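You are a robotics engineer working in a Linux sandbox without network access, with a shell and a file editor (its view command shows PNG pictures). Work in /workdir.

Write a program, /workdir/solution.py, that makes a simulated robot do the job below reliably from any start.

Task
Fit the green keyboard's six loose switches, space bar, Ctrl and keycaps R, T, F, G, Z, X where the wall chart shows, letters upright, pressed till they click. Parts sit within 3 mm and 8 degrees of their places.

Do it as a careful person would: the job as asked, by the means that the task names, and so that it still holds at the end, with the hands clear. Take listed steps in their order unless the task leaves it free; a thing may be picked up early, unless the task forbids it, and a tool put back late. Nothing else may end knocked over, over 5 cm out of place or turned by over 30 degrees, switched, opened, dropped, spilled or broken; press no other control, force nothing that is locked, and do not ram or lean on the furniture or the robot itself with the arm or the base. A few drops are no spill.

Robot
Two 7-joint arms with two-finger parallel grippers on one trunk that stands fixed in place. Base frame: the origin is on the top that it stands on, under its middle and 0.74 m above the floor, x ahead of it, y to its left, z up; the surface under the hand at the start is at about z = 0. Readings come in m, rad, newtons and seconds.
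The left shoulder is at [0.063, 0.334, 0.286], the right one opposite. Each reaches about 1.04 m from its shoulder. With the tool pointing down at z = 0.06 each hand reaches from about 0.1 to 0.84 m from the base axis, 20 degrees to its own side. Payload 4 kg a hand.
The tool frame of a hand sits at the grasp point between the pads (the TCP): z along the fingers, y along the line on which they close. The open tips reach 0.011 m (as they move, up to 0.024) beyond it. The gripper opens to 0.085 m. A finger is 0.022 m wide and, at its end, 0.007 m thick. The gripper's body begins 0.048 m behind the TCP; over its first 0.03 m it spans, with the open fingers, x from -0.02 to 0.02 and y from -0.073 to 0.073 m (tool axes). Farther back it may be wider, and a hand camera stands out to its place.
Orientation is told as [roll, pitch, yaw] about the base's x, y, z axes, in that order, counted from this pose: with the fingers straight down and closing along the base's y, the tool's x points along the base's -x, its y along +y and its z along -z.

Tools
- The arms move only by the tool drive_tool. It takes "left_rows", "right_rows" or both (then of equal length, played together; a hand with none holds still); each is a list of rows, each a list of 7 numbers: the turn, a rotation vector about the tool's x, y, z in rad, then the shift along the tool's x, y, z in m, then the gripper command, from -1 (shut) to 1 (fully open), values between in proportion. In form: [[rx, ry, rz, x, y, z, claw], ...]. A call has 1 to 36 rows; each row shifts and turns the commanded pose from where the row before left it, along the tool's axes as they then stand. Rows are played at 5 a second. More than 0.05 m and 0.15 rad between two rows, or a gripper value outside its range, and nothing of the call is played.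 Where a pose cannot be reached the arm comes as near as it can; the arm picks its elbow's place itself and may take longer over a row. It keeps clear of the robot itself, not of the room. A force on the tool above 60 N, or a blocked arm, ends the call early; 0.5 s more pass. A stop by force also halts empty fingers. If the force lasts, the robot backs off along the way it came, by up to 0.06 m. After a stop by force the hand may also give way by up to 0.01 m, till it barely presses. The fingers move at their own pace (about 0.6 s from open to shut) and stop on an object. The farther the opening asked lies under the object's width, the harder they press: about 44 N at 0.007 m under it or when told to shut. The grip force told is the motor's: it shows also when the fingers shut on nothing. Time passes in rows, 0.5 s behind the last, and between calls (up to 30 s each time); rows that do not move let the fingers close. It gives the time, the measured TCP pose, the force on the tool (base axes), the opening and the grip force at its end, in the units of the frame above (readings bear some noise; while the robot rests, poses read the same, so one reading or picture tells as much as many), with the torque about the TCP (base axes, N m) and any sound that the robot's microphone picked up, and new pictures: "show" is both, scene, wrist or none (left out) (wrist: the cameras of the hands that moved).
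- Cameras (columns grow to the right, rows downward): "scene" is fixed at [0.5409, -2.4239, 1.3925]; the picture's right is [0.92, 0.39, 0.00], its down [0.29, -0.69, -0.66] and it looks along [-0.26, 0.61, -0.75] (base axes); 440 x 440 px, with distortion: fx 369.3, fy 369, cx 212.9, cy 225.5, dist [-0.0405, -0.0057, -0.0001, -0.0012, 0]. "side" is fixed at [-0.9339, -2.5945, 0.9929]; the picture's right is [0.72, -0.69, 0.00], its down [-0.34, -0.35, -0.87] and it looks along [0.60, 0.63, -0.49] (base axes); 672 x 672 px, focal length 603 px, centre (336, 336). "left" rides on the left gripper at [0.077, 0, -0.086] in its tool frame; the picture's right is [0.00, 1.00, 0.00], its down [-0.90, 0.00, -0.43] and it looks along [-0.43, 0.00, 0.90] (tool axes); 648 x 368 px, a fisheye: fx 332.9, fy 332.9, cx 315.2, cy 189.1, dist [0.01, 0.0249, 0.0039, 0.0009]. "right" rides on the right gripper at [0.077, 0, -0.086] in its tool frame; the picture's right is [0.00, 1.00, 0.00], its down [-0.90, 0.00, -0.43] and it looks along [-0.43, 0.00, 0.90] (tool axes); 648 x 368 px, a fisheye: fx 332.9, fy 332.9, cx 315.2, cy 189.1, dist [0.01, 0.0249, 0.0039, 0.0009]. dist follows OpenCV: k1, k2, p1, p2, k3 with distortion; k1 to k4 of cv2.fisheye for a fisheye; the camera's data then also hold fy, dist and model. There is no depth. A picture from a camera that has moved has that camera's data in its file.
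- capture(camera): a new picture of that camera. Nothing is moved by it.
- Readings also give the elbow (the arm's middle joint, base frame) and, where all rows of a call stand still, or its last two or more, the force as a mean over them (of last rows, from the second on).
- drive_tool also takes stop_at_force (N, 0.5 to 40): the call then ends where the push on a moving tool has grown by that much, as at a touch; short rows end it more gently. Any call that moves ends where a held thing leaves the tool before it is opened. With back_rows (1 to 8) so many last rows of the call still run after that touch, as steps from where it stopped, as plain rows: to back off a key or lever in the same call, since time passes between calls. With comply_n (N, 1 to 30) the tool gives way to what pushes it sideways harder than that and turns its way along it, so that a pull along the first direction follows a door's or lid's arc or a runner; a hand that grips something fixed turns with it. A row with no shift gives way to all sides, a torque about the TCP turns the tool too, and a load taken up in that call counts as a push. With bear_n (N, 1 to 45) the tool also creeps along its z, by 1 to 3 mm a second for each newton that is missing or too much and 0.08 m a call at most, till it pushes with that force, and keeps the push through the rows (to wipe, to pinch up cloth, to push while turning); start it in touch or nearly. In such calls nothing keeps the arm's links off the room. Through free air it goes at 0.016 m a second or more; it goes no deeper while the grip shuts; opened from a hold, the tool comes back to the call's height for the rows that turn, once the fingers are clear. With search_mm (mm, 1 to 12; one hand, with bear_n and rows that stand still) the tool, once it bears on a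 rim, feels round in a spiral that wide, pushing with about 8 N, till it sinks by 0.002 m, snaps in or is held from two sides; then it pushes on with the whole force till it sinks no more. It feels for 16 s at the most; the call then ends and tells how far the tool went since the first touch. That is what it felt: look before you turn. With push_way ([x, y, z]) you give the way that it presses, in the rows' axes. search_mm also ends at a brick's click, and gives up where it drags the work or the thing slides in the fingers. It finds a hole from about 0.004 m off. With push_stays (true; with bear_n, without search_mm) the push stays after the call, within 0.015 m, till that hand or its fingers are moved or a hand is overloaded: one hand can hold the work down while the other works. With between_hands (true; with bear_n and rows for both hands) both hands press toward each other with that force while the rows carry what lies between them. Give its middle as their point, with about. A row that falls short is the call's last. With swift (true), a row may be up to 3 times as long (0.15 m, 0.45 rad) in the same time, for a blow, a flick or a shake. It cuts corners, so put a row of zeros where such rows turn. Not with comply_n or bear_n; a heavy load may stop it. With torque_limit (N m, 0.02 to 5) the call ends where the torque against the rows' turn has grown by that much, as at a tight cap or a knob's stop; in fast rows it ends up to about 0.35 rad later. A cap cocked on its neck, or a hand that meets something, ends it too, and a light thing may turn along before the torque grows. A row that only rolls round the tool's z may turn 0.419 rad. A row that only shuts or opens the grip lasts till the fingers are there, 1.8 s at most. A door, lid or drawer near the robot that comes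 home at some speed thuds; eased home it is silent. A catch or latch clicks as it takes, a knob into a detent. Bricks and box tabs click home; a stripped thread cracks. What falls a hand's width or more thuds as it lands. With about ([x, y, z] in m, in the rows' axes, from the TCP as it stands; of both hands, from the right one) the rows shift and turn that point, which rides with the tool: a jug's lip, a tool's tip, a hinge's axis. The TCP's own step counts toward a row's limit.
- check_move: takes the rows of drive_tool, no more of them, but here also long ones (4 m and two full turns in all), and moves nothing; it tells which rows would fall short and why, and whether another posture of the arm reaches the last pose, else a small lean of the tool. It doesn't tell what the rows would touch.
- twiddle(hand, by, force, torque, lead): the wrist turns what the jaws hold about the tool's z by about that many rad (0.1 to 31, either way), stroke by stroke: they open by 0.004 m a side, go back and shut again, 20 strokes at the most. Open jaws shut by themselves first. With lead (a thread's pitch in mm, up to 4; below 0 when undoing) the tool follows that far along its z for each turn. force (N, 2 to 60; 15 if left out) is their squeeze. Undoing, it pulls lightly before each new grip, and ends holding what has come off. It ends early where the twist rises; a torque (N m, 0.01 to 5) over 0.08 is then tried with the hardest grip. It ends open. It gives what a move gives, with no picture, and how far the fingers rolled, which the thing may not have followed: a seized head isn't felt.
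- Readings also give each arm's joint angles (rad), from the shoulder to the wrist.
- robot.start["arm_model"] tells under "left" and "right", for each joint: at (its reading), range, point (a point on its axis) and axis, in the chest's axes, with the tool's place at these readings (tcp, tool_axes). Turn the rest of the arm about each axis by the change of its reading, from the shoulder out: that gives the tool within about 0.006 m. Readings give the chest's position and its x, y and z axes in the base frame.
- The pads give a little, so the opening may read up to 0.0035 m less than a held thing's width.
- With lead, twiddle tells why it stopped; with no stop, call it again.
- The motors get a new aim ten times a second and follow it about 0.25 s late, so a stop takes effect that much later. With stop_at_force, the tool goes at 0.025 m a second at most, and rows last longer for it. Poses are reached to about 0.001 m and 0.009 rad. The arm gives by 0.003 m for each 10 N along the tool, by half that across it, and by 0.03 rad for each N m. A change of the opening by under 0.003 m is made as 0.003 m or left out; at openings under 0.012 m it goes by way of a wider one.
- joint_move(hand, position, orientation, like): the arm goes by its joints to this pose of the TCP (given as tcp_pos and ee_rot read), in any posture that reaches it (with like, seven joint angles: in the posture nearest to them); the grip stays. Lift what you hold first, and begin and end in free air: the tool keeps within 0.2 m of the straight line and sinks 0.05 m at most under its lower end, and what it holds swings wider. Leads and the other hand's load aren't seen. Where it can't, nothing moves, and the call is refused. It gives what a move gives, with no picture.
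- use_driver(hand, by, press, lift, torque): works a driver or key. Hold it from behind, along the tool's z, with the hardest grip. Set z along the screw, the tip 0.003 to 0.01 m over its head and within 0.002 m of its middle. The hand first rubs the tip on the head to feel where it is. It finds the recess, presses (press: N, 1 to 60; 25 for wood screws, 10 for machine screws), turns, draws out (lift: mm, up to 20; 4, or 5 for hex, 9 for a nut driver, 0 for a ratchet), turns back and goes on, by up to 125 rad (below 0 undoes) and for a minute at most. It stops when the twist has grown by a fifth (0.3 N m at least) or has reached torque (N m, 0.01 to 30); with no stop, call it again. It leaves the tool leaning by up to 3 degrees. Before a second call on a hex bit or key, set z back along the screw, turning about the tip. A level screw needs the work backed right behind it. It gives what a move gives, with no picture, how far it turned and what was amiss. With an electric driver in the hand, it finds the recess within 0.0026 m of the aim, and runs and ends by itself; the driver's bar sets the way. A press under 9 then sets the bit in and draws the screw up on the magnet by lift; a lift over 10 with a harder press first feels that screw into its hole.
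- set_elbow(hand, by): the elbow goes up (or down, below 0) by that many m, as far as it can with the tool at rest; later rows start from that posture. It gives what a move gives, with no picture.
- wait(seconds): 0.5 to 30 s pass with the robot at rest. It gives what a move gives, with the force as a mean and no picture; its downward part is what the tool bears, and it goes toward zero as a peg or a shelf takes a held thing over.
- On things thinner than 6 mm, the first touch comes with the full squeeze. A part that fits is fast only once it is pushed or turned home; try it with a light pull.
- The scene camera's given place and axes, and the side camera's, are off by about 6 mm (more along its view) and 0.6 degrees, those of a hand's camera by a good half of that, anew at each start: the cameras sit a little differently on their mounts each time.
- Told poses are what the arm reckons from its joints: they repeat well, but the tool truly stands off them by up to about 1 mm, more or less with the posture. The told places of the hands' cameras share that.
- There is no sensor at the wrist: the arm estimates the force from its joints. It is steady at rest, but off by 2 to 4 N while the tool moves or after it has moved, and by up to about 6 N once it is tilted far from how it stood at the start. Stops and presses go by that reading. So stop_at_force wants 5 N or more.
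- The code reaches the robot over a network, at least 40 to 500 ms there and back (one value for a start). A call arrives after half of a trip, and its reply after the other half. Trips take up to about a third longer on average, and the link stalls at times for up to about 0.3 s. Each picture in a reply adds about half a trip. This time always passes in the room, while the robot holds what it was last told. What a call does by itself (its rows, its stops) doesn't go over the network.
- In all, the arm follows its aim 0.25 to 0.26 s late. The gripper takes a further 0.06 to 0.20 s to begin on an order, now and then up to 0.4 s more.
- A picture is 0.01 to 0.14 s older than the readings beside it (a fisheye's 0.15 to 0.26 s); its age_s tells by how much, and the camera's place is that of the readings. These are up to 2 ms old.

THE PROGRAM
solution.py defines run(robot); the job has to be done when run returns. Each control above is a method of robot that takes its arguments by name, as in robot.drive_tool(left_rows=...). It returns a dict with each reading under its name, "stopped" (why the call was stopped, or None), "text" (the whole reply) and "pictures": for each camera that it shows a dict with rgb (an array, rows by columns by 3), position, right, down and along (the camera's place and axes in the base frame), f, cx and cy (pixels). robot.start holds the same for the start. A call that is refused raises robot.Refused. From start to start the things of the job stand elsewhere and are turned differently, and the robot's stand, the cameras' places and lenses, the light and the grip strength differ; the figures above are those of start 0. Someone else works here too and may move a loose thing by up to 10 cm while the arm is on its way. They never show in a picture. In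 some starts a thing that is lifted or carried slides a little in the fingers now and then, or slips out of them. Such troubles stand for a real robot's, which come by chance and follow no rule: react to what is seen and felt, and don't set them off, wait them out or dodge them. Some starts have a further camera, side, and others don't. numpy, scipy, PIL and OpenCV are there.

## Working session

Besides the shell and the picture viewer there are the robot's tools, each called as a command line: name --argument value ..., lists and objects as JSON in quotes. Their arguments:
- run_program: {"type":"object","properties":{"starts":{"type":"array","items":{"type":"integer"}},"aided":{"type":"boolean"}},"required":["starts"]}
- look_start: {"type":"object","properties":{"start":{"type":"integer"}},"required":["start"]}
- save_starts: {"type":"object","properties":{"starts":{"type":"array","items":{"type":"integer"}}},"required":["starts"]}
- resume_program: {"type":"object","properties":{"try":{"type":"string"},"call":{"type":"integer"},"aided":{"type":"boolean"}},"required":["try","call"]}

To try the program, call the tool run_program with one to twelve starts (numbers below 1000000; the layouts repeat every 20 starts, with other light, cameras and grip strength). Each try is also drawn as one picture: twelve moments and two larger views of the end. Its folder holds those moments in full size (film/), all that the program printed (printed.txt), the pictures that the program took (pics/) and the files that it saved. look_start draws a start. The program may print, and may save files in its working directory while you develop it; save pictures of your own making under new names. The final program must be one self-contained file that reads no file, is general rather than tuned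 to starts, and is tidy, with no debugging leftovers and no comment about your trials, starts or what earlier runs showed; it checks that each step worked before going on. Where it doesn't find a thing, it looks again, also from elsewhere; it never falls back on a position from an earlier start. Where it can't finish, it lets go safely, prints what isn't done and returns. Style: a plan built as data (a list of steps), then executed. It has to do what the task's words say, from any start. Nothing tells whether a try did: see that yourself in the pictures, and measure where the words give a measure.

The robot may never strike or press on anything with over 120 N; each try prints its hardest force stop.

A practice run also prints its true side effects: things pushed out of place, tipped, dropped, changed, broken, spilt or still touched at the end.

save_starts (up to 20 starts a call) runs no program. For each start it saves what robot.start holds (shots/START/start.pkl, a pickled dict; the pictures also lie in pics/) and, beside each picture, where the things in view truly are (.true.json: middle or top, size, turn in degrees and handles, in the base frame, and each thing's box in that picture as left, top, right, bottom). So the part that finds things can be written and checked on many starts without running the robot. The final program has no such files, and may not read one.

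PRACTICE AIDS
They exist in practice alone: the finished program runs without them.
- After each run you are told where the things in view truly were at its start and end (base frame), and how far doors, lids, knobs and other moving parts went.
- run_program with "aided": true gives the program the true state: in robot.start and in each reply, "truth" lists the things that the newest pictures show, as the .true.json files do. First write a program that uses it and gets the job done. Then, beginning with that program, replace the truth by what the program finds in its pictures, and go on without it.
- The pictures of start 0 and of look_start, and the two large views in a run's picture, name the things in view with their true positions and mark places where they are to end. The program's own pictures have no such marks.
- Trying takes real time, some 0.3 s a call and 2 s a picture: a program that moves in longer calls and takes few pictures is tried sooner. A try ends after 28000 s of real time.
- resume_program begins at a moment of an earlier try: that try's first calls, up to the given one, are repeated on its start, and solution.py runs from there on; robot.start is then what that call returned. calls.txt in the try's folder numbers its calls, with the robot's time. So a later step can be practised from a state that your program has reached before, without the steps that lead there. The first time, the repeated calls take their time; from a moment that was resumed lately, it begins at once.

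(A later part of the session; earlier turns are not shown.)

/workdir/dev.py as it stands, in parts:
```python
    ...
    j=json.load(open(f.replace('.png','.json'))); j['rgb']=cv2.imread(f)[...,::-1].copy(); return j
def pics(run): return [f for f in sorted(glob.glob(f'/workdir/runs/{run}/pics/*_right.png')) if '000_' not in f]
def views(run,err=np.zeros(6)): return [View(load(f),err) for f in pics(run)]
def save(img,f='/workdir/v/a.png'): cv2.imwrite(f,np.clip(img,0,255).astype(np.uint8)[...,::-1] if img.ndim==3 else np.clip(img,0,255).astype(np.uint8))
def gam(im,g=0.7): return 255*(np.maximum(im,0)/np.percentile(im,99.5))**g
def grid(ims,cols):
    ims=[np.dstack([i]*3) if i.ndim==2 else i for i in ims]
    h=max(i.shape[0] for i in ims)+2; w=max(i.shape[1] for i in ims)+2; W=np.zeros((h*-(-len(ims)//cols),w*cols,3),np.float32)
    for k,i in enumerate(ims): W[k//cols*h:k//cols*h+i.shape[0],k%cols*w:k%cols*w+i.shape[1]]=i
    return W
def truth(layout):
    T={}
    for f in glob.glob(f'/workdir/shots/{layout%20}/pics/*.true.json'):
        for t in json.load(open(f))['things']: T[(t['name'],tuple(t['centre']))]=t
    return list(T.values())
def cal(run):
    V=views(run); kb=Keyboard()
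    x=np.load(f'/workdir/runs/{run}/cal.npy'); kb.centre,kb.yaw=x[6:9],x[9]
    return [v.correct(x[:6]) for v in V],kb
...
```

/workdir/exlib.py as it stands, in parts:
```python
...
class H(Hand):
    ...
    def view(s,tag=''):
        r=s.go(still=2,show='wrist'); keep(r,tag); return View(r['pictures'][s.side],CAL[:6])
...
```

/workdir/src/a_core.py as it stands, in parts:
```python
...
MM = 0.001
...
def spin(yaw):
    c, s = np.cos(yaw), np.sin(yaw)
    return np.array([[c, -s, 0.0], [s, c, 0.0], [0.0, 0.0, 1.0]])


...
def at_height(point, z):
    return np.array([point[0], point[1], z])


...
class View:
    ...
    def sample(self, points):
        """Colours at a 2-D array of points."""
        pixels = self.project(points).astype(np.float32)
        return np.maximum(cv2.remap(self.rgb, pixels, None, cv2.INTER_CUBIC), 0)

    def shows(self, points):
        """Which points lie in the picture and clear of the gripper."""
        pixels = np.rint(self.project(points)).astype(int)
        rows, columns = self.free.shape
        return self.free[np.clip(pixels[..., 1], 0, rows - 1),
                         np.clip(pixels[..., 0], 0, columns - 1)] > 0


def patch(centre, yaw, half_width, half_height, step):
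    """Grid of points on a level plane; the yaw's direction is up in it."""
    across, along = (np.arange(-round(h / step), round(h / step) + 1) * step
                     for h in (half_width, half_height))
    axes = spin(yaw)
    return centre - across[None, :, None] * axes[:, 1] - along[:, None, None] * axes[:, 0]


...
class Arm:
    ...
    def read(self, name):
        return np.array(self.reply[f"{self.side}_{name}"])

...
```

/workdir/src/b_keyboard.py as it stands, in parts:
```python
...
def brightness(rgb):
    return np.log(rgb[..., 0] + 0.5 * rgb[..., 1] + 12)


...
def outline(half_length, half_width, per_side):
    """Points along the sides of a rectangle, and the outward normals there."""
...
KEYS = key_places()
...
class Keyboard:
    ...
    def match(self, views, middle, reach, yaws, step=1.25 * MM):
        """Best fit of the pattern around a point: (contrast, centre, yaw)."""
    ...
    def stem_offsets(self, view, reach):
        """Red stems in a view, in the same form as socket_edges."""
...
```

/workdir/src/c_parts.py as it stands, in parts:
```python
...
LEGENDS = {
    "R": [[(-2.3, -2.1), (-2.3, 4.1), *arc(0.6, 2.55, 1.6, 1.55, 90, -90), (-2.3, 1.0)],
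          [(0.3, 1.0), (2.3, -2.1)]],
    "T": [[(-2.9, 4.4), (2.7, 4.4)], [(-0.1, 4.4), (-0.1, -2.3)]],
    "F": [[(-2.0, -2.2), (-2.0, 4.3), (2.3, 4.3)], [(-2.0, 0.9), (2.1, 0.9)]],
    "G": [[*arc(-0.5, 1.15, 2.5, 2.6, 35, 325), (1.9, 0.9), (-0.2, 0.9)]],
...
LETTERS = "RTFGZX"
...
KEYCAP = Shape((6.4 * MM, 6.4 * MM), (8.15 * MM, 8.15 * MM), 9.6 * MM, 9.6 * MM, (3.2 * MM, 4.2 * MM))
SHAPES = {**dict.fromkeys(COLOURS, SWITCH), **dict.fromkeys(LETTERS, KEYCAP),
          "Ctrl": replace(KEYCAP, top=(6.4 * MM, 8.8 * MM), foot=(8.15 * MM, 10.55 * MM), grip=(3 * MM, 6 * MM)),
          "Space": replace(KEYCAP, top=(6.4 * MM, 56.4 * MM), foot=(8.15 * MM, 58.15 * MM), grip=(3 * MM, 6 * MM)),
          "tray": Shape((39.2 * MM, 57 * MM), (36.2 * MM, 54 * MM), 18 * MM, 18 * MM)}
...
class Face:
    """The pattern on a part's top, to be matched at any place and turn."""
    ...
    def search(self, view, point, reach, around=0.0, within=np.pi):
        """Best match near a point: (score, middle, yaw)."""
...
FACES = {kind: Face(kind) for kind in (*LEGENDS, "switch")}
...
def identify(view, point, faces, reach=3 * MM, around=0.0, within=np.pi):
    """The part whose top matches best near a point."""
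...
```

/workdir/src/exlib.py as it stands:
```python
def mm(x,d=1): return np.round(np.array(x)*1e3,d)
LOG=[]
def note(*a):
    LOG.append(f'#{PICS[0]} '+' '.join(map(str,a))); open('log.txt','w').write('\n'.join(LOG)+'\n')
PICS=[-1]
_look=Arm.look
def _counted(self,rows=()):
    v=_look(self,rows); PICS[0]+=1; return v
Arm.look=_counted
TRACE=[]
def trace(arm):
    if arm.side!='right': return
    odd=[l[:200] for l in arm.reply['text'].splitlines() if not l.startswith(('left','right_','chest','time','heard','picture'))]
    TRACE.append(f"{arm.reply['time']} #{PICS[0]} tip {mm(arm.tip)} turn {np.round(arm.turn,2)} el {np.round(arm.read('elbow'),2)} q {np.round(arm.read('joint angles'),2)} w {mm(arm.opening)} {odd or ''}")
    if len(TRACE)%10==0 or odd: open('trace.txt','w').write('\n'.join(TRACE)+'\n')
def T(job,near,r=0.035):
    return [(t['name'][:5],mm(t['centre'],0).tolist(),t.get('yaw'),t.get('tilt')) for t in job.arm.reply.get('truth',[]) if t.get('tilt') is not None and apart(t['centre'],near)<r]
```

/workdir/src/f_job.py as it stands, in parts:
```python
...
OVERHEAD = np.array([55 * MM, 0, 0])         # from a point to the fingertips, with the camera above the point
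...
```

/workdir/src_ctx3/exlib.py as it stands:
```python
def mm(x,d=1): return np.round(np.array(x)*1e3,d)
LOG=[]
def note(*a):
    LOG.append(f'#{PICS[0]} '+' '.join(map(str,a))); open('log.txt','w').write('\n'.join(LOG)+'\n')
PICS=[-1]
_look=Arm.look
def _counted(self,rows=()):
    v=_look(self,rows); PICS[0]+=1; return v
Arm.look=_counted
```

```bash
cd /workdir && sed -n '/== Space/,/== Z/p' runs/024_start86/log.txt | grep -v change | cut -c1-200 | awk 'NR<=8 || /== /{print; n=0; next} {n++; if(n<=16) print}'; grep -n "short" runs/024_start86/trace.txt | cut -c1-420 | head -3
```

```text
#50 == Space Space 487.2
#51  seen Space ('Space', 0.67)
#56  fetch [ 240.4 -324.     9.6] [-274.   32.    0.] [ 342. -310.    0.]
#56 TROUBLE the right arm stopped: a pose is out of its reach [ 245.6 -246.6  119.2]
#57  astray [ 245.6 -246.6    9.6] None []
#61  astray [278.  -77.7  23.7] None []
#63   grab [-0.1 -0.1 -0.1] [0. 0. 0.] 34.3 5.9 False
#63 TROUBLE the jaws closed on nothing [277.9 -77.8  15.2]
#67  astray [ 278.5 -101.4   23.7] None []
#69   grab [-0.3 -0.1  0.1] [0. 0. 0.] 34.3 7.4 False
#69 TROUBLE the jaws closed on nothing [ 278.2 -101.4   21.3]
#73  astray [250.9 -84.4  23.7] None []
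#75   grab [-0.2  0.2 -0.6] [0. 0. 0.] 34.3 5.5 False
#75 TROUBLE the jaws closed on nothing [250.7 -84.2  14.6]
#79  astray [257.9 -60.1  23.7] None []
#81   grab [ 0.3 -0.3 -0.7] [0. 0. 0.] 34.3 5.9 False
#81 TROUBLE the jaws closed on nothing [258.2 -60.4  14.6]
#85  astray [284.1 -40.3  23.7] None [('red k', [317.0, -44.0, 14.0], -87.0, 0)]
#87   grab [ 0.5 -0.  -0.5] [17.  0.  0.] 34.3 6.2 False
#87 TROUBLE the jaws closed on nothing [284.6 -40.3  14.7]
#91  astray [278.4  -8.8  23.7] None [('brown', [296.0, 3.0, 14.0], -87.0, 0)]
#92 off aim [ 1.6 -0.7  1.1] [ 0.002  0.    -0.005]
#93   grab [ 0.2 -0.3 -0.2] [-90.   0.   0.] 34.3 5.9 False
#93 TROUBLE the jaws closed on nothing [278.6 -18.1  15. ]
#99 == Ctrl Ctrl 850.0
#100  seen Ctrl ('Ctrl', 0.9)
#103  pick Ctrl seen-shift [-0.5 -0.3 -0.1] turn [-90.   0.   0.] clear [4.3]
#103   in [-0.2  0.6  0. ] 0.4
#103   shut [-0.3  0.5 -0.1] 16.0 16.6
#104   kb 0.2 [ 0.3 -0.9]
#104   hold [ 0.3 -0.5 -5.9] [ 0.3 -0.  -5.9] 0.85 -0.013
#104   set [ 0.1  0.1 -0.4] 2.2
#105   kb 0.27 [-0.2  0.2]
#105   on key ('Ctrl', 0.9, [0.1, 0.3], -0.4)
#105   press heard: snap [(16.6, 6.5), (16.4, 10.2), (16.3, 13.8), (15.5, 16.1)]
#105 == R R 923.5
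#106  seen R ('R', 0.94)
#109  pick R seen-shift [ 0.3 -0.2  0.4] turn [-90.   0.   0.] clear [-0.3  1.2]
#109   in [ 0.6 -0.1 -0.3] 6.2
#109   in2 [0.3 0.  0.8] 2.4 17.2
#109   shut [0.5 0.1 0.6] 16.0 16.5
#110   kb 0.18 [0.2 0. ]
#110   hold [ 4.5 -0.1 -4.8] [ 6.4  0.  -4.8] 0.69 0.033
#111   hold [ 4.5 -0.  -4.8] [ 6.6 -0.1 -4.8] 0.68 0.016
#112   hold [ 4.5 -0.  -4.8] [ 4.1 -5.3 -4.8] 0.46 -0.105
#112   set [0.1 0.2 0.3] 3.6
#113   kb 0.27 [-0.1  0.2]
#113   on key ('R', 0.93, [0.1, 2.1], 1.6)
#113 TROUBLE the R does not sit on R [346.9 100.2  48.7]
#114   kb 0.28 [0.2 0. ]
#114   on key ('R', 0.94, [0.2, 2.1], 1.6)
#115  astray [346.9 100.2   9.6] None []
#168 == T T 2116.4
#168 off aim [-2.9 -0.2 -2.1] [-0.014  0.004  0.012]
#169  seen T ('T', 0.95)
#172  pick T seen-shift [0.1 0.4 0.5] turn [-0.  0.  0.] clear [2.1]
#172   in [-0.3  0.4  0.1] 2.7
#172   shut [-0.3  0.5  0. ] 16.0 21.0
#173   kb 0.33 [0.8 2.5]
#173   hold [ 0.4 -0.5 -4.2] [ 0.5  0.2 -4.2] 0.96 -0.003
#173   set [-0.7  0.6 -0.2] 3.7
#174   kb 0.28 [-0.7  0. ]
#174   on key ('T', 0.95, [-0.2, -0.0], -0.9)
#174   press heard: snap [(16.6, 6.6), (16.4, 12.0), (16.2, 15.8), (15.1, 18.8)]
#174 == F F 2178.2
#175  seen F ('F', 0.95)
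#178  pick F seen-shift [0.5 0.  0.2] turn [-0.  0.  0.] clear [-0.5  2.8]
#178   in [-0.7  0.1 -0.9] 11.0
#178 TROUBLE something is in the fingers' way [388.8  80.3  12.9]
#179  astray [388.8  80.3  13.6] ('F', 0.95, [384.7, 76.5, 13.6]) [('lette', [384.0, 77.0, 9.0], -77.0, 0), ('lette', [418.0, 76.0, 9.0], -83.0, 0)]
#180  seen F ('F', 0.95)
#181  pick F seen-shift [ 0.1 -0.4  0.3] turn [0. 0. 0.] clear [-0.7  2.6]
#181   in [-0.4 -0.5 -0.7] 8.6
#181   in2 [-0.6 -0.7  0.3] 1.4 16.8
#181   shut [-0.6 -0.7  0.3] 16.4 16.4
#181 off aim [ 0.3 -2.  -0.3] [-0.017  0.007  0.012]
#182   kb 0.33 [ 0.2 -0. ]
#182   hold [ 5.7  0.7 -4.5] [ 6.1  0.5 -4.5] 0.94 -0.003
#182   set [ 0.  -0.2 -0.1] 2.2
#183   kb 0.28 [-0.1  0.1]
#183   on key ('F', 0.95, [-0.2, 0.7], 2.1)
#183 == G G 2275.5
#183 off aim [-0.4  3.2  1.4] [-0.011  0.004  0.011]
#184  seen G None
#184 off aim [3.7 0.6 3. ] [-0.011  0.004  0.011]
#185 off aim [-0.7 -1.9 -0.6] [-0.011  0.002  0.011]
#186 off aim [-3.9  0.5 -4.7] [-0.011  0.004  0.011]
#188 loose G X Space
#188 off aim [1.2 1.2 1.5] [-0.011  0.004  0.011]
#189  seen G ('G', 0.91)
#192  pick G seen-shift [0.1 0.4 0.4] turn [0. 0. 4.] clear [1.  1.9]
#192   in [-0.2 -0.5  0.3] 3.5
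#192   in2 [-0.1 -0.2  0.6] 3.0 16.8
#192   shut [-0.1 -0.1  0.4] 16.0 17.2
#192 off aim [ 0.2 -2.6 -0.1] [-0.011  0.005  0.009]
#193   kb 0.33 [0.4 0.4]
#193   hold [ 0.1  0.1 -4.6] [ 2.4 -0.1 -4.6] 0.89 -0.039
#193   set [-0.1  0.3 -0.4] 0.7
#249 == Z Z 3501.5
262:511.9 #56 tip [ 245.6 -246.6  119.2] turn [-4.78  0.56  0.  ] el [ 0.07 -0.4   0.7 ] q [-1.28  0.18 -1.47  2.53 -0.04  0.52  1.23] w 28.1 ['right hand out of reach, approached as far as the arm can: row 15 (row 15: joint 4 at its end (1 is at the shoulder); short by 0.005 m and 0.122 rad)', "right joints allow a turn about the tool's z of: [4.538, -3.491]"]
```

```bash
cd /workdir && sed -n '/== red =/,/== Space/p' runs/024_start81/log.txt | grep -v change | cut -c1-210 | grep -v -E "  (in|in2|shut|kb|hold|press|on key) " | head -30; echo; sed -n '/== Z/,/== X/p' runs/024_start74/log.txt | grep -v -E "change|kb" | cut -c1-210 | head -24; echo;  sed -n '/== R/,/== T/p' runs/024_start86/log.txt | grep -v -E "change|kb" | cut -c1-200 | sed -n '13,62p'
```

```text
#20 == red = 179.7
#21  seen red ('red', 0.87)
#23 TROUBLE the red is no longer where it was [399.5 -50.3  43.9]
#24  seen red None
#25  seen red ('red', 0.88)
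#25 off aim [-0.9  1.8  0.4] [-0.002 -0.002  0.002]
#28  pick red seen-shift [-1.2 -0.2 -0.1] turn [0. 0. 0.] clear [1.4]
#29   sunk 1 dz 0.4 slack [-0.9 -0.6]|0.0 0.0>-0.4 -0.8 -2.6
#30 == red Back 248.9
#31  seen brown ('brown', 0.84)
#32  seen brown ('brown', 0.85)
#36 loose X F T R Z G Ctrl brown red brown Space
#37  seen red ('red', 0.87)
#39  pick red seen-shift [-0.  -0.5 -0.3] turn [-0.  0.  0.] clear [4.5]
#40   sunk 1 dz -0.0 slack [-0.9 -1.2]|0.0 0.0>0.1 -0.3 -3.1
#41 == brown Home 332.2
#42  seen brown ('brown', 0.84)
#45  pick brown seen-shift [-0.6 -0.3 -0.2] turn [0. 0. 0.] clear [7.9]
#46   sunk 1 dz 0.2 slack [-1.1 -0.5]|0.0 0.0>-0.1 -0.4 -1.1
#47 == brown O 392.0
#48  seen brown ('brown', 0.84)
#50 off aim [-1.3 -1.3  1.5] [0.002 0.    0.   ]
#51  pick brown seen-shift [-0.4  0.  -0.1] turn [-0.  0.  0.] clear [0.9]
#51 TROUBLE the right arm stopped: stopped in row 6 (right hand): the held thing left the tool; the commanded pose is now the measured one [308.9  -3.7  34.8]
#55  astray [348.6 -46.9  10.8] None [('red k', [316.0, -44.0, 14.0], -87.0, 0), ('brown', [343.0, -49.0, 8.0], 80.0, 106)]
#57   grab [ 0.3  0.3 -0.7] [0. 0. 0.] 30.9 11.2 True
#57   down [ 0.1 -0.  -0.6] True
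#58   lump [ 448.  -298.2    6. ] 0.32 1.7 0.42 None [('brown', [446.0, -298.0, 8.0], 21.0, 106)]
#58   grab [ 0.1  0.4 -0.6] [-162.    0.    0.] 32.0 15.7 True
#58   down [ 0.1  0.2 -0.1] True

#90 == Z Z 783.5
#91  seen Z ('Z', 0.94)
#94  pick Z seen-shift [ 0.5 -0.3 -0.3] turn [0. 0. 0.] clear [2.3]
#94   in [-0.1  0.1  0.3] 0.8
#94   shut [-0.1  0.1  0.3] 16.0 20.9
#103 TROUBLE the keyboard cannot be measured [302.6  41.2 142.6]
#105   down [-0.2 -0.1  3.6] True
#106  astray [ 394.  -122.     9.6] ('Z', 0.95, [393.0, -121.5, 9.6]) [('lette', [393.0, -122.0, 5.0], -129.0, 0)]
#107  seen Z ('Z', 0.94)
#108  pick Z seen-shift [-0.5  0.  -0.4] turn [-0.  0.  0.] clear [6.1]
#108   in [0.4 0.  0.4] 1.1
#108   shut [ 0.1 -0.1 -0.4] 16.0 20.2
#108 off aim [2.1 0.5 0.4] [0.002 0.002 0.002]
#111 TROUBLE the right arm stopped: stopped in row 4 (right hand): the held thing left the tool; the commanded pose is now the measured one [276.2  95.5  88.7]
#115  astray [292.4  35.   32.4] ('Z', 0.85, [284.9, 27.4, 32.4]) [('brown', [295.0, 3.0, 14.0], -88.0, 0), ('lette', [288.0, 26.0, 26.0], -131.0, 33)]
#117   grab [0.6 0.8 0.2] [-51.   0.   0.] 34.3 18.4 True
#117   down [0.5 0.3 6.2] True
#118   lump [ 403.2 -125.     6. ] 2.45 0.3 3.12 ('Z', 0.95) [('lette', [404.0, -126.0, 5.0], -130.0, 0)]
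#119  seen Z ('Z', 0.95)
#120  pick Z seen-shift [ 0.1  0.  -0.2] turn [0. 0. 0.] clear [6.1]
#120   in [-0.5 -0.2  0. ] 1.1
#120   shut [-0.5 -0.2  0.1] 16.0 20.4
#124   hold [ 0.5  0.2 -4.3] [ 1.2  0.  -4.3] 0.94 -0.011
#124   set [-0.1  0.3 -0.1] 2.1

#114   on key ('R', 0.94, [0.2, 2.1], 1.6)
#115  astray [346.9 100.2   9.6] None []
#119  astray [310.5 102.9  32.9] None [('lette', [291.0, 100.0, 29.0], -87.0, 0)]
#121   grab [ 0.3  0.2 -0. ] [-15.   0.   0.] 34.3 7.4 False
#121 TROUBLE the jaws closed on nothing [310.8 103.1  24.4]
#121 off aim [ 1.3 -1.1  1.3] [ 0.002  0.    -0.003]
#125  astray [311.8 128.3  32.9] None [('lette', [308.0, 103.0, 28.0], -50.0, 90)]
#127   grab [ 0.1 -0.5 10.2] [2. 0. 0.] 34.3 6.6 False
#127 TROUBLE the jaws closed on nothing [311.8 127.8  34.6]
#131  astray [346.8 115.6   9.6] None [('lette', [316.0, 108.0, 26.0], 3.0, 144)]
#133   grab [ 0.1 -0.4  0. ] [0. 0. 0.] 34.3 5.9 False
#133 TROUBLE the jaws closed on nothing [346.8 115.2   1.2]
#134  astray [346.8 115.2   9.6] None [('lette', [316.0, 108.0, 26.0], 3.0, 144)]
#138  astray [384.5  79.2  13.6] None [('lette', [384.0, 113.0, 9.0], -99.0, 0), ('lette', [382.0, 81.0, 9.0], -77.0, 0), ('lette', [417.0, 76.0, 9.0], -84.0, 0)]
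#140   grab [0.2 0.9 0.8] [15.  0.  0.] 24.3 7.4 False
#140 TROUBLE the jaws closed on nothing [393.5  82.4  14. ]
#141  astray [393.5  82.4  23.6] None [('lette', [384.0, 114.0, 9.0], -99.0, 0), ('lette', [383.0, 79.0, 9.0], -77.0, 0), ('lette', [417.0, 77.0, 9.0], -84.0, 0), ('keyca', [403.0, 114.0, 9.0], -94.0,
#141 off aim [1.9 0.1 0.8] [0.002 0.002 0.   ]
#145  astray [428.3 114.1  13.6] None [('lette', [422.0, 148.0, 9.0], -93.0, 0), ('lette', [421.0, 113.0, 9.0], -77.0, 0), ('keyca', [403.0, 114.0, 9.0], -94.0, 0)]
#145 off aim [-1.6  0.6 -1.5] [ 0.005  0.    -0.002]
#147   grab [ 0.  -0.2 -0.4] [0. 0. 0.] 28.3 16.0 True
#147   down [-0.6 -0.   2.1] True
#148   lump [ 420.4 -146.9    6. ] 2.36 0.4 3.03 None [('lette', [421.0, -146.0, 5.0], -134.0, 0)]
#148   grab [ 0.2 -0.5 -0.4] [-135.    0.    0.] 32.0 16.0 True
#148   down [0.2 0.2 0.2] True
#148   grab [ 0.2  0.3 -0.2] [-45.  49.   0.] 28.0 16.0 True
#148   down [0.7 0.3 1.5] True
#148 off aim [-1.2  0.1  1.8] [ 0.     0.    -0.002]
#149   lump [ 419.9 -155.1    6. ] 0.79 6.7 2.92 None [('lette', [418.0, -155.0, 8.0], 46.0, 90)]
#149   grab [-0.1  0.  -0.8] [-135.    0.    0.] 32.0 16.0 True
#149   down [0.  0.3 0. ] True
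#149   grab [ 0.3  0.6 -0.3] [-45.  49.   0.] 28.0 16.0 True
#149   down [ 0.  -0.1  0. ] True
#149 off aim [ 1.7 -0.5 -1.4] [0.    0.005 0.003]
#150   lump [ 420.5 -154.7    6. ] 2.36 0.7 -3.1 None [('lette', [419.0, -154.0, 5.0], 45.0, 180)]
#150   grab [0.3 0.2 0.3] [-135.    0.    0.] 32.0 16.0 True
#150   down [0.4 0.1 0.1] True
#150   grab [ 0.1 -0.4  0. ] [-45.  49.   0.] 28.0 16.0 True
#150   down [ 0.4 -0.2 -0.2] True
#151   lump [ 418.9 -156.4    6. ] 0.79 6.7 -3.08 None [('lette', [418.0, -156.0, 8.0], -135.0, 90)]
#151   grab [-0.2  0.1 -0.5] [-135.    0.    0.] 32.0 16.0 True
#151   down [ 0.2 -0.   0. ] True
#151   grab [ 0.7 -0.1  0.1] [-45.  49.   0.] 28.0 16.0 True
#151   down [ 0.6  0.  -0.6] True
#152   lump [ 417.4 -155.6    6. ] 0.79 0.4 2.96 None [('lette', [418.0, -155.0, 5.0], -135.0, 0)]
#152   grab [-0.2 -0.1 -0.4] [-135.    0.    0.] 32.0 16.0 True
#152   down [0.3 0.3 0.3] True
#152   grab [-0.4 -0.3 -0.3] [-45.  49.   0.] 28.0 16.0 True
#152   down [0.6 0.6 1.4] True
#153   lump [ 419.5 -155.3    6. ] 0.79 7.1 2.91 None [('lette', [418.0, -155.0, 8.0], 45.0, 90)]
```

```bash
cd /workdir
cat > t7.py <<'E'
from dev import *
V,kb=cal('024_start47')
kb.sockets-= {'0','-','=','Back','Home','O'}; kb.caps|={'Space','Ctrl','R','T','F','G'}
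v=V[98]
print(kb.match([v],kb.centre,0.11,[kb.yaw]))
p,n,o=kb.stem_offsets(v,4*MM); print(len(p)); 
names={tuple(KEYS[k]):k for k in KEYS}
for i in range(0,len(p),2): print(names[tuple(p[i])],mm(o[i:i+2]))
ims=[v.rgb]
V2,kb2=cal('024_start86'); ims.append(V2[110].rgb); ims.append(V2[113].rgb); ims.append(V2[194].rgb)
save(gam(grid(ims,2)))
E
python t7.py; sed -n '/== G/,/== Z/p' runs/024_start86/log.txt | grep -v -E "change|off aim" | sed -n '8,16p' | cut -c1-200; sed -n '/== brown O/,/== Space/p' runs/024_start81/log.txt | grep -E "lump|astray" | cut -c1-200; grep -h "on key" runs/02[234]*/log.txt | grep -v -E "red|brown" | awk '{print $4,$6,$7,$8}' | tr -d "(),[]'" | awk '{d=sqrt($2*$2+$3*$3); if(d>0.9||$4>3||$4<-3) print $0}' | tr '\n' ';'
```

```text
(np.float32(0.21522763), array([0.23, 0.09, 0.01]), np.float64(0.05025985681574905))
10
Alt [0.2 0.1]
B [-1.1  0.2]
N [-1.3  0.2]
Sys [0.5 0.2]
V [-0.9  0.1]
#192   shut [-0.1 -0.1  0.4] 16.0 17.2
#193   kb 0.33 [0.4 0.4]
#193   hold [ 0.1  0.1 -4.6] [ 2.4 -0.1 -4.6] 0.89 -0.039
#193   set [-0.1  0.3 -0.4] 0.7
#194   kb 0.29 [-0.6 -0.4]
#194   on key ('G', 0.89, [2.4, 0.6], -1.8)
#194 TROUBLE the G does not sit on G [328.9  77.5  49.4]
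#195   kb 0.29 [0.5 0.3]
#195   on key ('G', 0.9, [2.4, 0.6], -2.5)
#55  astray [348.6 -46.9  10.8] None [('red k', [316.0, -44.0, 14.0], -87.0, 0), ('brown', [343.0, -49.0, 8.0], 80.0, 106)]
#58   lump [ 448.  -298.2    6. ] 0.32 1.7 0.42 None [('brown', [446.0, -298.0, 8.0], 21.0, 106)]
#59   lump [ 447.2 -306.1    6. ] 2.03 0.2 -2.98 ('brown', 0.81) [('brown', [446.0, -306.0, 6.0], 24.0, 0)]
Space -0.2 0.3 np.float640.0;Ctrl -0.5 0.1 np.float64-0.8;T -0.5 0.3 np.float640.1;F 0.1 0.1 np.float640.8;G 0.0 -0.6 np.float641.6;Z 0.1 -0.3 np.float64-1.9;X -0.0 0.4 np.float641.3;Space -0.4 -0.2 np.float64-0.1;Ctrl -0.3 0.3 np.float640.6;T -0.1 0.1 np.float640.2;F -0.0 0.2 np.float641.7;G 0.0 -0.1 np.float64-0.2;Z 0.2 0.2 np.float64-0.7;X 0.1 0.3 np.float64-0.1;Space -0.6 0.1 np.float64-0.3;Ctrl -0.4 0.3 np.float64-5.0;T -0.4 0.4 np.float64-0.3;F -0.3 0.7 np.float64-0.6;G 0.1 -0.0 np.float64-1.6;Z 0.2 0.5 np.float64-0.7;X -0.2 -0.0 np.float64-0.3;G -0.3 -0.2 -5.8;Space -0.9 0.1 0.2;R 0.1 2.1 1.6;R 0.2 2.1 1.6;G 2.4 0.6 -1.8;G 2.4 0.6 -2.5;
```

View /workdir/v/a.png

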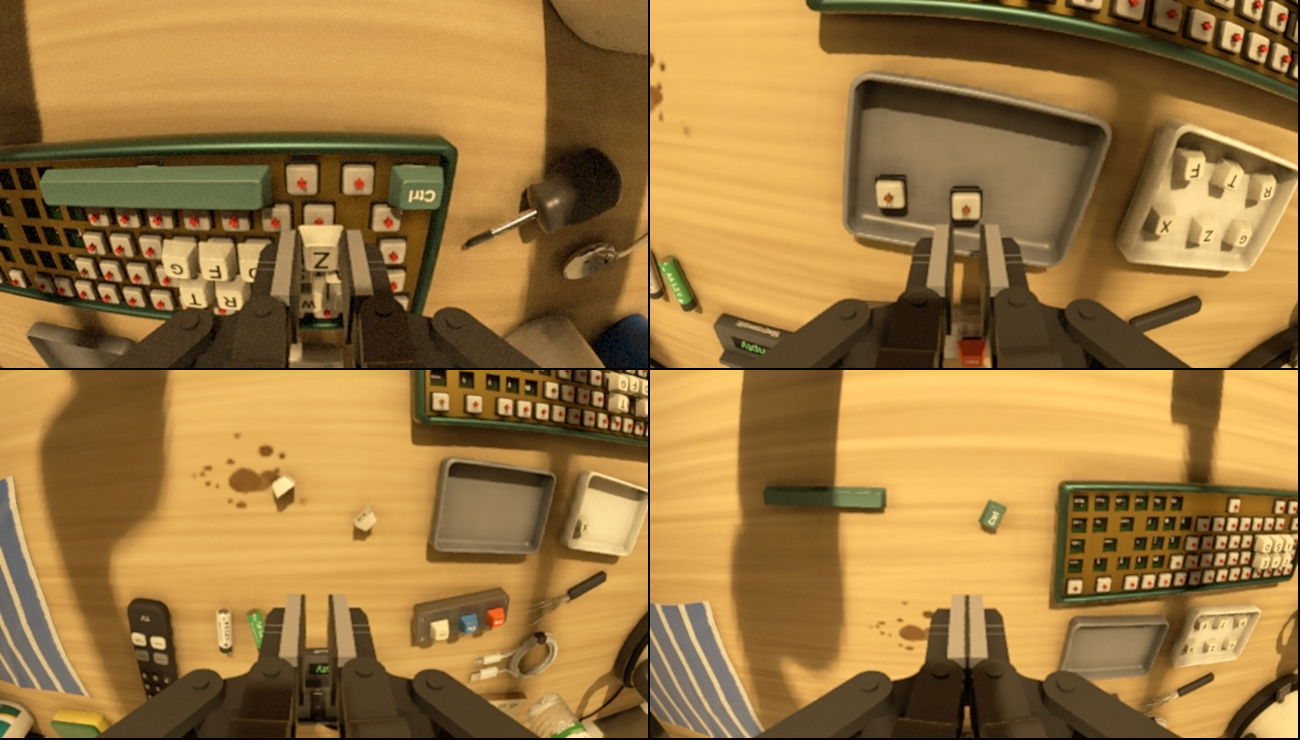

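```bash
cd /workdir && python - <<'E'
import re
s=open('dev.py').read()
s=s.replace("sorted(glob.glob(f'/workdir/runs/{run}/pics/*_right.png')) if '000_' not in f]","sorted(glob.glob(f'/workdir/runs/{run}/pics/*_right.png'),key=lambda f:int(f.split('/')[-1].split('_')[0])) if '/000_' not in f]")
open('dev.py','w').write(s)
E
cat > t7.py <<'E'
from dev import *
ims=[]
for run,idx,tr in (('024_start81',(52,53),(343,-49,8)),('024_start74',(112,113),(288,26,26)),('024_start86',(122,123),(308,103,28)),('024_start86',(128,129),(316,108,26))):
    V,kb=cal(run)
    for i in idx:
        a=V[i]; js=[j for j in range(i) if np.linalg.norm(V[j].tip-a.tip)<0.004 and abs(V[j].yaw-a.yaw)<0.05]
        j=js[0] if run!='024_start81' else js[-1]
        print(run,i,js,mm(a.tip),mm(V[j].tip-a.tip))
        P=patch(np.array(tr)*MM*[1,1,0]+[0,0,0.018],0,0.07,0.055,0.0005)
        o,n=V[j].sample(P),a.sample(P)
        d=np.log(n+10)-np.log(o+10)
        ims+= [gam(o*a.shows(P)[...,None]),gam(n*a.shows(P)[...,None]),128+200*d*a.shows(P)[...,None]]
save(grid(ims,6))
E
python t7.py
```

```text
Traceback (most recent call last):
  File "/workdir/t7.py", line 7, in <module>
    j=js[0] if run!='024_start81' else js[-1]
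                                       ~~^^^^
IndexError: list index out of range
```

View /workdir/v/a.png

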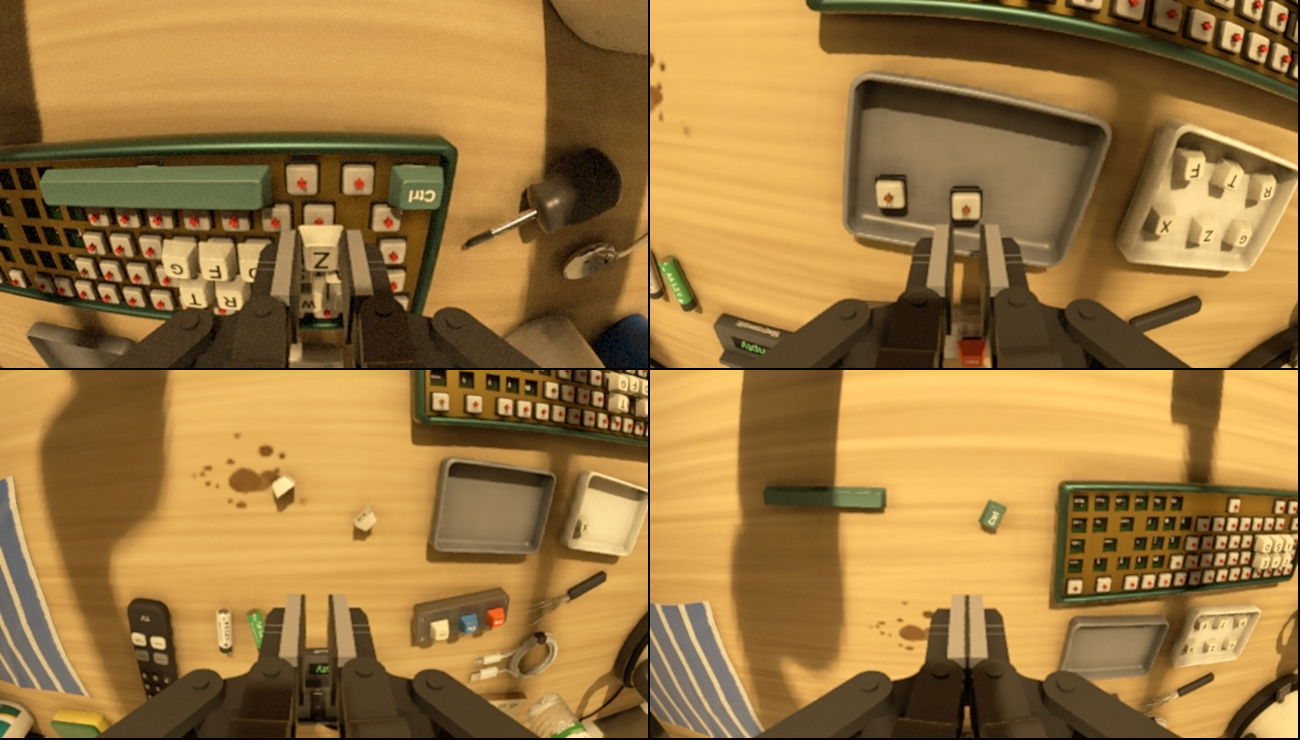

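```bash
cd /workdir && cat > t7.py <<'E'
from dev import *
ims=[]
for run,idx,tr,back in (('024_start81',(52,53,54),(343,-49,8),8),('024_start74',(112,113,114),(288,26,26),24),('024_start86',(122,123,124),(308,103,28),19),('024_start86',(128,129,130),(316,108,26),25)):
    V,kb=cal(run)
    for i in idx:
        a=V[i]; j=min(range(idx[0]-back,idx[0]),key=lambda j:np.linalg.norm(V[j].tip-a.tip)+abs(V[j].yaw-a.yaw)*0.1+(j>idx[0]-back+6))
        print(run,i,j,mm(a.tip),mm(V[j].tip-a.tip),a.shows(np.array(tr)*MM))
        if not a.shows(np.array(tr)*MM): continue
        P=patch(np.array(tr)*MM*[1,1,0]+[0,0,0.018],0,0.06,0.05,0.0005)
        o,n=V[j].sample(P),a.sample(P)
        d=np.log(n+10)-np.log(o+10)
        ims+= [gam(o*a.shows(P)[...,None]),gam(n*a.shows(P)[...,None]),128+200*d*a.shows(P)[...,None]]
save(grid(ims,6))
E
python t7.py
```

```text
024_start81 52 49 [309.2  -3.8  34.9] [42.3  7.2 14.1] False
024_start81 53 49 [351.6   3.5  48.8] [-0.2 -0.1  0.3] True
024_start81 54 50 [419.8 -21.5  48.8] [-0.3 -0.1  0.4] True
024_start74 112 89 [276.4  95.6  88.8] [ -5.  -22.  -47.7] True
024_start74 113 92 [305.1 139.4  50.4] [-0.3  0.  -0. ] True
024_start74 114 93 [388.3 138.2  50.1] [-0.2  0.1 -0.4] True
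024_start86 122 107 [344.3  98.4  48.3] [ 1.7 -1.   1.3] True
024_start86 123 108 [391.6 121.6  49. ] [ 0.1 -0.4  0.3] True
024_start86 124 106 [437.6 145.6  48.1] [-0.  -0.6  0.6] False
024_start86 128 108 [392.1 121.6  48.6] [-0.4 -0.3  0.7] True
024_start86 129 107 [346.2  96.4  49.5] [-0.2  1.   0. ] True
024_start86 130 106 [437.4 145.1  47.6] [ 0.2 -0.1  1.1] False
```

View /workdir/v/a.png

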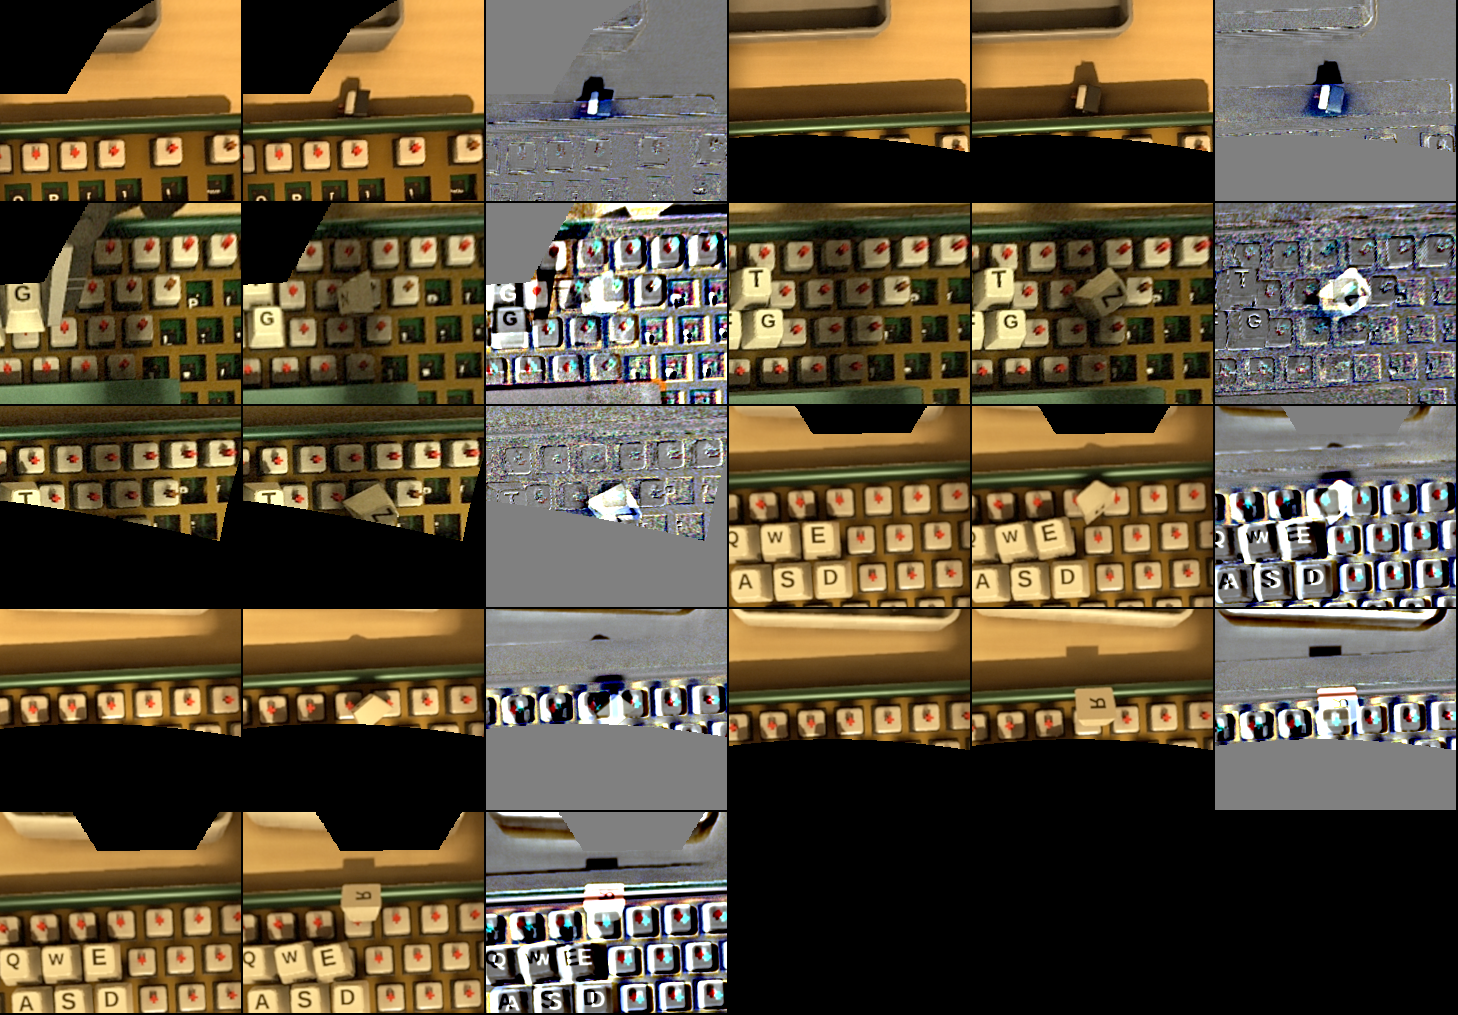

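```bash
cd /workdir && cat > t7.py <<'E'
from dev import *
V,kb=cal('024_start86'); ims=[]
for i,p in ((148,(421,-146)),(149,(418,-155)),(150,(419,-154)),(151,(418,-156)),(152,(418,-155))):
    c=np.array([*p,9.6])*MM
    ims.append(gam(V[i].sample(patch(c,0,0.016,0.016,0.000125)),0.8))
    print(i,{f:round(identify(V[i],c,[f],5*MM).score,2) for f in LETTERS})
save(grid(ims,5))
E
python t7.py
```

```text
148 {'R': 0.55, 'T': 0.65, 'F': 0.63, 'G': 0.47, 'Z': 0.95, 'X': 0.59}
149 {'R': 0.6, 'T': 0.71, 'F': 0.68, 'G': 0.59, 'Z': 0.56, 'X': 0.57}
150 {'R': 0.55, 'T': 0.67, 'F': 0.58, 'G': 0.48, 'Z': 0.65, 'X': 0.66}
151 {'R': 0.58, 'T': 0.56, 'F': 0.66, 'G': 0.54, 'Z': 0.53, 'X': 0.55}
152 {'R': 0.56, 'T': 0.66, 'F': 0.65, 'G': 0.49, 'Z': 0.95, 'X': 0.59}
```

View /workdir/v/a.png

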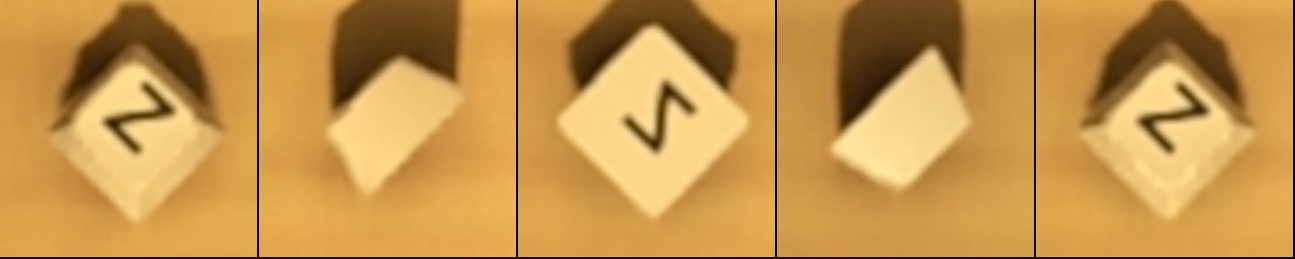

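```bash
cd /workdir && cat > t7.py <<'E'
import re,glob,numpy as np
out=[]
for f in sorted(glob.glob('runs/02[1-4]*/log.txt')):
    turn=None;hold=None
    for l in open(f):
        m=re.search(r' pick (\w+) .*turn \[\s*(-?\d+)',l)
        if m: kind,turn=m.group(1),float(m.group(2)); hold=None
        m=re.search(r'hold \[(.*?)\] \[(.*?)\] ([\d.]+)',l)
        if m and hold is None: hold=[np.array(m.group(i).split(),float) for i in (1,2)]+[float(m.group(3))]
        m=re.search(r"on key \('(\w+)', [\d.]+, \[(.*?)\]",l)
        if m and hold and kind in 'RTFGZX' and hold[2]>0.75:
            e=np.array(m.group(2).split(','),float); t=np.radians(turn)
            ex=-(e[0]*np.cos(t)+e[1]*np.sin(t))
            out.append((round(hold[1][0]-hold[0][0],1),round(ex,1),kind,f[5:16])); hold=None
out.sort(); print(len(out),' '.join(f'{a}>{b}{k}' for a,b,k,_ in out))
for f in sorted(glob.glob('runs/024*/trace.txt')):
    E=[];Q=[]
    for l in list(open(f))[:900]:
        m=re.search(r'el \[(.*?)\] q \[(.*?)\]',l); E.append(np.array(m.group(1).split(),float)); Q.append(np.array(m.group(2).split(),float))
    E=np.array(E);Q=np.array(Q); print(f[5:16],E.min(0),E.max(0),Q[:,6].min(),Q[:,6].max())
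E
python t7.py
cat > t8.py <<'E'
from dev import *
import re
def bevel(view,part):
    shape=SHAPES[part.kind]
    def ring(grow):
        pts,out=outline(*shape.top,5); pts=(pts+grow*out)@spin(part.yaw).T+part.top
        return brightness(view.sample(pts.reshape(4,5,3))).mean(1)
    return np.abs(ring(0.7*MM)-ring(-0.9*MM))
res=[]
for run in ('024_start47','024_start70','024_start74','024_start81','024_start84','024_start86','023_start62','023_start63'):
    V,kb=cal(run); r=[]
    for l in open(f'runs/{run}/log.txt'):
        m=re.match(r"#(\d+)  seen (\w+) \(",l)
        if m and m.group(2) in (*LETTERS,'Ctrl'):
            v=V[int(m.group(1))]; k=m.group(2); c=at_height(v.tip-spin(v.yaw)@OVERHEAD,0.0125)
            p=identify(v,c,[k],5*MM); r.append(f'{k}{bevel(v,p).max():.2f}')
    print(run,' '.join(r))
V,kb=cal('024_start86')
FACES['Z'].turned=FACES['Z'].turned
LEGENDS['N']=[[(-x,y) for x,y in s] for s in LEGENDS['Z']]; FACES['N']=Face('N'); SHAPES['N']=KEYCAP
for i in range(148,168):
    p=identify(V[i],np.array([0.419,-0.154,0.0096]),['N','Z'],5*MM)
    if p.score>0.8: print(i,p.kind,round(p.score,2),bevel(V[i],p))
E
python t8.py
```

```text
49 -1.8>0.0F -1.3>-0.0F -0.9>0.1T -0.8>-0.3F -0.8>0.4R -0.6>0.4Z -0.5>-0.1G -0.5>0.2F -0.3>-0.0G -0.3>0.2F -0.2>-0.2Z -0.2>0.2T -0.2>0.2Z -0.2>0.4T -0.1>0.4T 0.0>-0.1T 0.0>-0.0G 0.0>0.0X 0.1>-0.1X 0.1>0.2T 0.1>0.5G 0.2>-0.1F 0.2>0.2G 0.2>0.4T 0.3>0.1X 0.3>0.1X 0.3>0.2X 0.3>0.3F 0.4>-0.3Z 0.4>0.2F 0.5>-0.2Z 0.5>-0.1Z 0.5>0.1T 0.5>0.3G 0.5>0.5T 0.6>-0.1X 0.6>0.4R 0.7>0.1T 0.7>0.3X 0.7>0.4X 0.7>0.4Z 0.7>0.5T 0.8>0.4R 0.9>-0.0G 1.0>-0.1Z 1.0>0.3F 1.0>0.5F 1.2>-0.2G 2.3>-2.4G
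024_start47 [ 0.06 -0.38  0.5 ] [ 0.36 -0.    0.71] -1.38 2.76
024_start70 [-0.01 -0.34  0.45] [0.32 0.03 0.71] -0.74 2.92
024_start74 [ 0.06 -0.39  0.48] [ 0.37 -0.03  0.71] -1.12 2.53
024_start81 [ 0.06 -0.69  0.28] [ 0.46 -0.07  0.71] -1.78 2.52
024_start84 [ 0.07 -0.46  0.46] [ 0.39 -0.05  0.71] -1.39 2.51
024_start86 [ 0.06 -0.51  0.4 ] [ 0.42 -0.06  0.71] -0.94 2.52
024_start47 Ctrl0.61 R0.92 R1.04 T0.91 F1.00 G0.88 Z1.03 Z0.95 Z0.85 Z1.31 Z1.22 X0.02
024_start70 Ctrl0.74 Ctrl0.37 Ctrl0.02 Ctrl0.02 Ctrl0.26 R0.02 T0.29 F0.48 G0.59 Z0.76 X0.19
024_start74 Ctrl0.58 R1.11 T1.27 F1.38 G1.28 Z1.46 Z1.13 Z0.06 X0.53
024_start81 Ctrl0.78 R0.09 T0.41 F1.09 G0.94 Z1.33 Z1.04 Z1.10
024_start84 Ctrl0.45 Ctrl0.59 R0.68 R0.92 T0.98 F0.98 G0.80 Z0.77 X0.86
024_start86 Ctrl0.59 R0.78 T0.61 F0.78 F0.84 G0.67 X0.85
023_start62 Ctrl0.53 Ctrl0.58
023_start63 Ctrl0.61 Ctrl0.61 T0.93
150 N 0.96 [0.04 0.   0.   0.  ]
152 Z 0.95 [0.64 0.07 0.79 0.07]
154 N 0.96 [0.03 0.   0.   0.  ]
156 Z 0.96 [0.65 0.08 0.76 0.05]
```

```bash
cd /workdir && cat > t7.py <<'E'
from dev import *
import collections
R=collections.defaultdict(list)
for L in range(20):
    for t in truth(L):
        c=np.array(t['centre']); s=t.get('size')
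        if s is None: continue
        if c[2]+s[2]/2>0.035 and c[2]>-0.01 and 0.05<c[0]<0.72 and abs(c[1])<0.62: R[t['name']].append((*c,*s))
for n,v in sorted(R.items()):
    v=np.array(v); print(n,len(v),'x',v[:,0].min().round(2),v[:,0].max().round(2),'y',v[:,1].min().round(2),v[:,1].max().round(2),'top',(v[:,2]+v[:,5]/2).max().round(2),'size',v[:,3:5].max(0))
E
python t7.py; awk 'NR<900' runs/024_start81/trace.txt | awk -F'el \\[' '{split($2,a,"]"); n=split(a[1],b," "); if(b[3]<0.42) print substr($0,1,150)}' | sed -n '1p;2p;10p;20p;40p;$p'; grep -B3 -A6 "not felt" runs/024_start86/log.txt | cut -c1-200
```

```text
kettle 6 x 0.56 0.61 y 0.33 0.43 top 0.21 size [0.22 0.16]
lid 4 x 0.66 0.71 y 0.2 0.3 top 0.22 size [0.03 0.03]
mug 2 x 0.32 0.38 y 0.3 0.36 top 0.1 size [0.12 0.08]
525.0 #58 tip [ 448.8 -302.5   18.8] turn [-1.18  0.85  0.  ] el [ 0.28 -0.69  0.29] q [-1.01  1.58 -1.4   1.54  0.71  1.35  1.61] w 27.7 ["right join
526.1 #58 tip [ 448.7 -302.3   19. ] turn [-1.18  0.85  0.  ] el [ 0.28 -0.69  0.29] q [-1.01  1.58 -1.4   1.54  0.71  1.35  1.61] w 27.7 ["right join
534.9 #58 tip [ 449.3 -303.1    9.9] turn [-1.18  0.85  0.  ] el [ 0.28 -0.69  0.28] q [-1.    1.6  -1.39  1.53  0.72  1.35  1.62] w 21.6 ["right join
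884.9 #89 tip [383.6 152.2   8.7] turn [-0.03  0.    0.  ] el [ 0.42 -0.15  0.41] q [ 0.49  1.28 -1.22  1.3   1.18  1.33  1.43] w 16.8 ["right joints 
947.0 #95 tip [388.5 123.3   9.1] turn [0.05 0.   0.  ] el [ 0.43 -0.18  0.41] q [ 0.41  1.28 -1.25  1.38  1.21  1.33  1.49] w 16.0 ["right joints all
1327.2 #155 tip [585.4  -6.   49.3] turn [0. 0. 0.] el [ 0.46 -0.29  0.41] q [ 0.12  1.29 -1.3   1.1   1.2   1.47  1.98] w 8.4 ["right joints allow a 
#20 == red = 178.2
#21  seen red ('red', 0.87)
#23  felt -2.4
#23 TROUBLE the red is not felt where it was seen [385.2 -74.5  12.4]
#24  astray [385.7 -74.3  14.8] ('red', 0.87, [386.1, -76.5, 14.8]) [('red k', [386.0, -76.0, 10.0], -94.0, 0), ('brown', [418.0, -75.0, 10.0], -83.0, 0)]
#25  seen red ('red', 0.87)
#26  pick red seen-shift [0.  0.1 0.3] turn [-90.   0.   0.] clear [0.9]
#26   in [-0.  -0.3  0.8] 0.9
#26   shut [-0.  -0.3  0.7] 13.3 19.5
#27   kb 0.35 [0.7 0.3]
```

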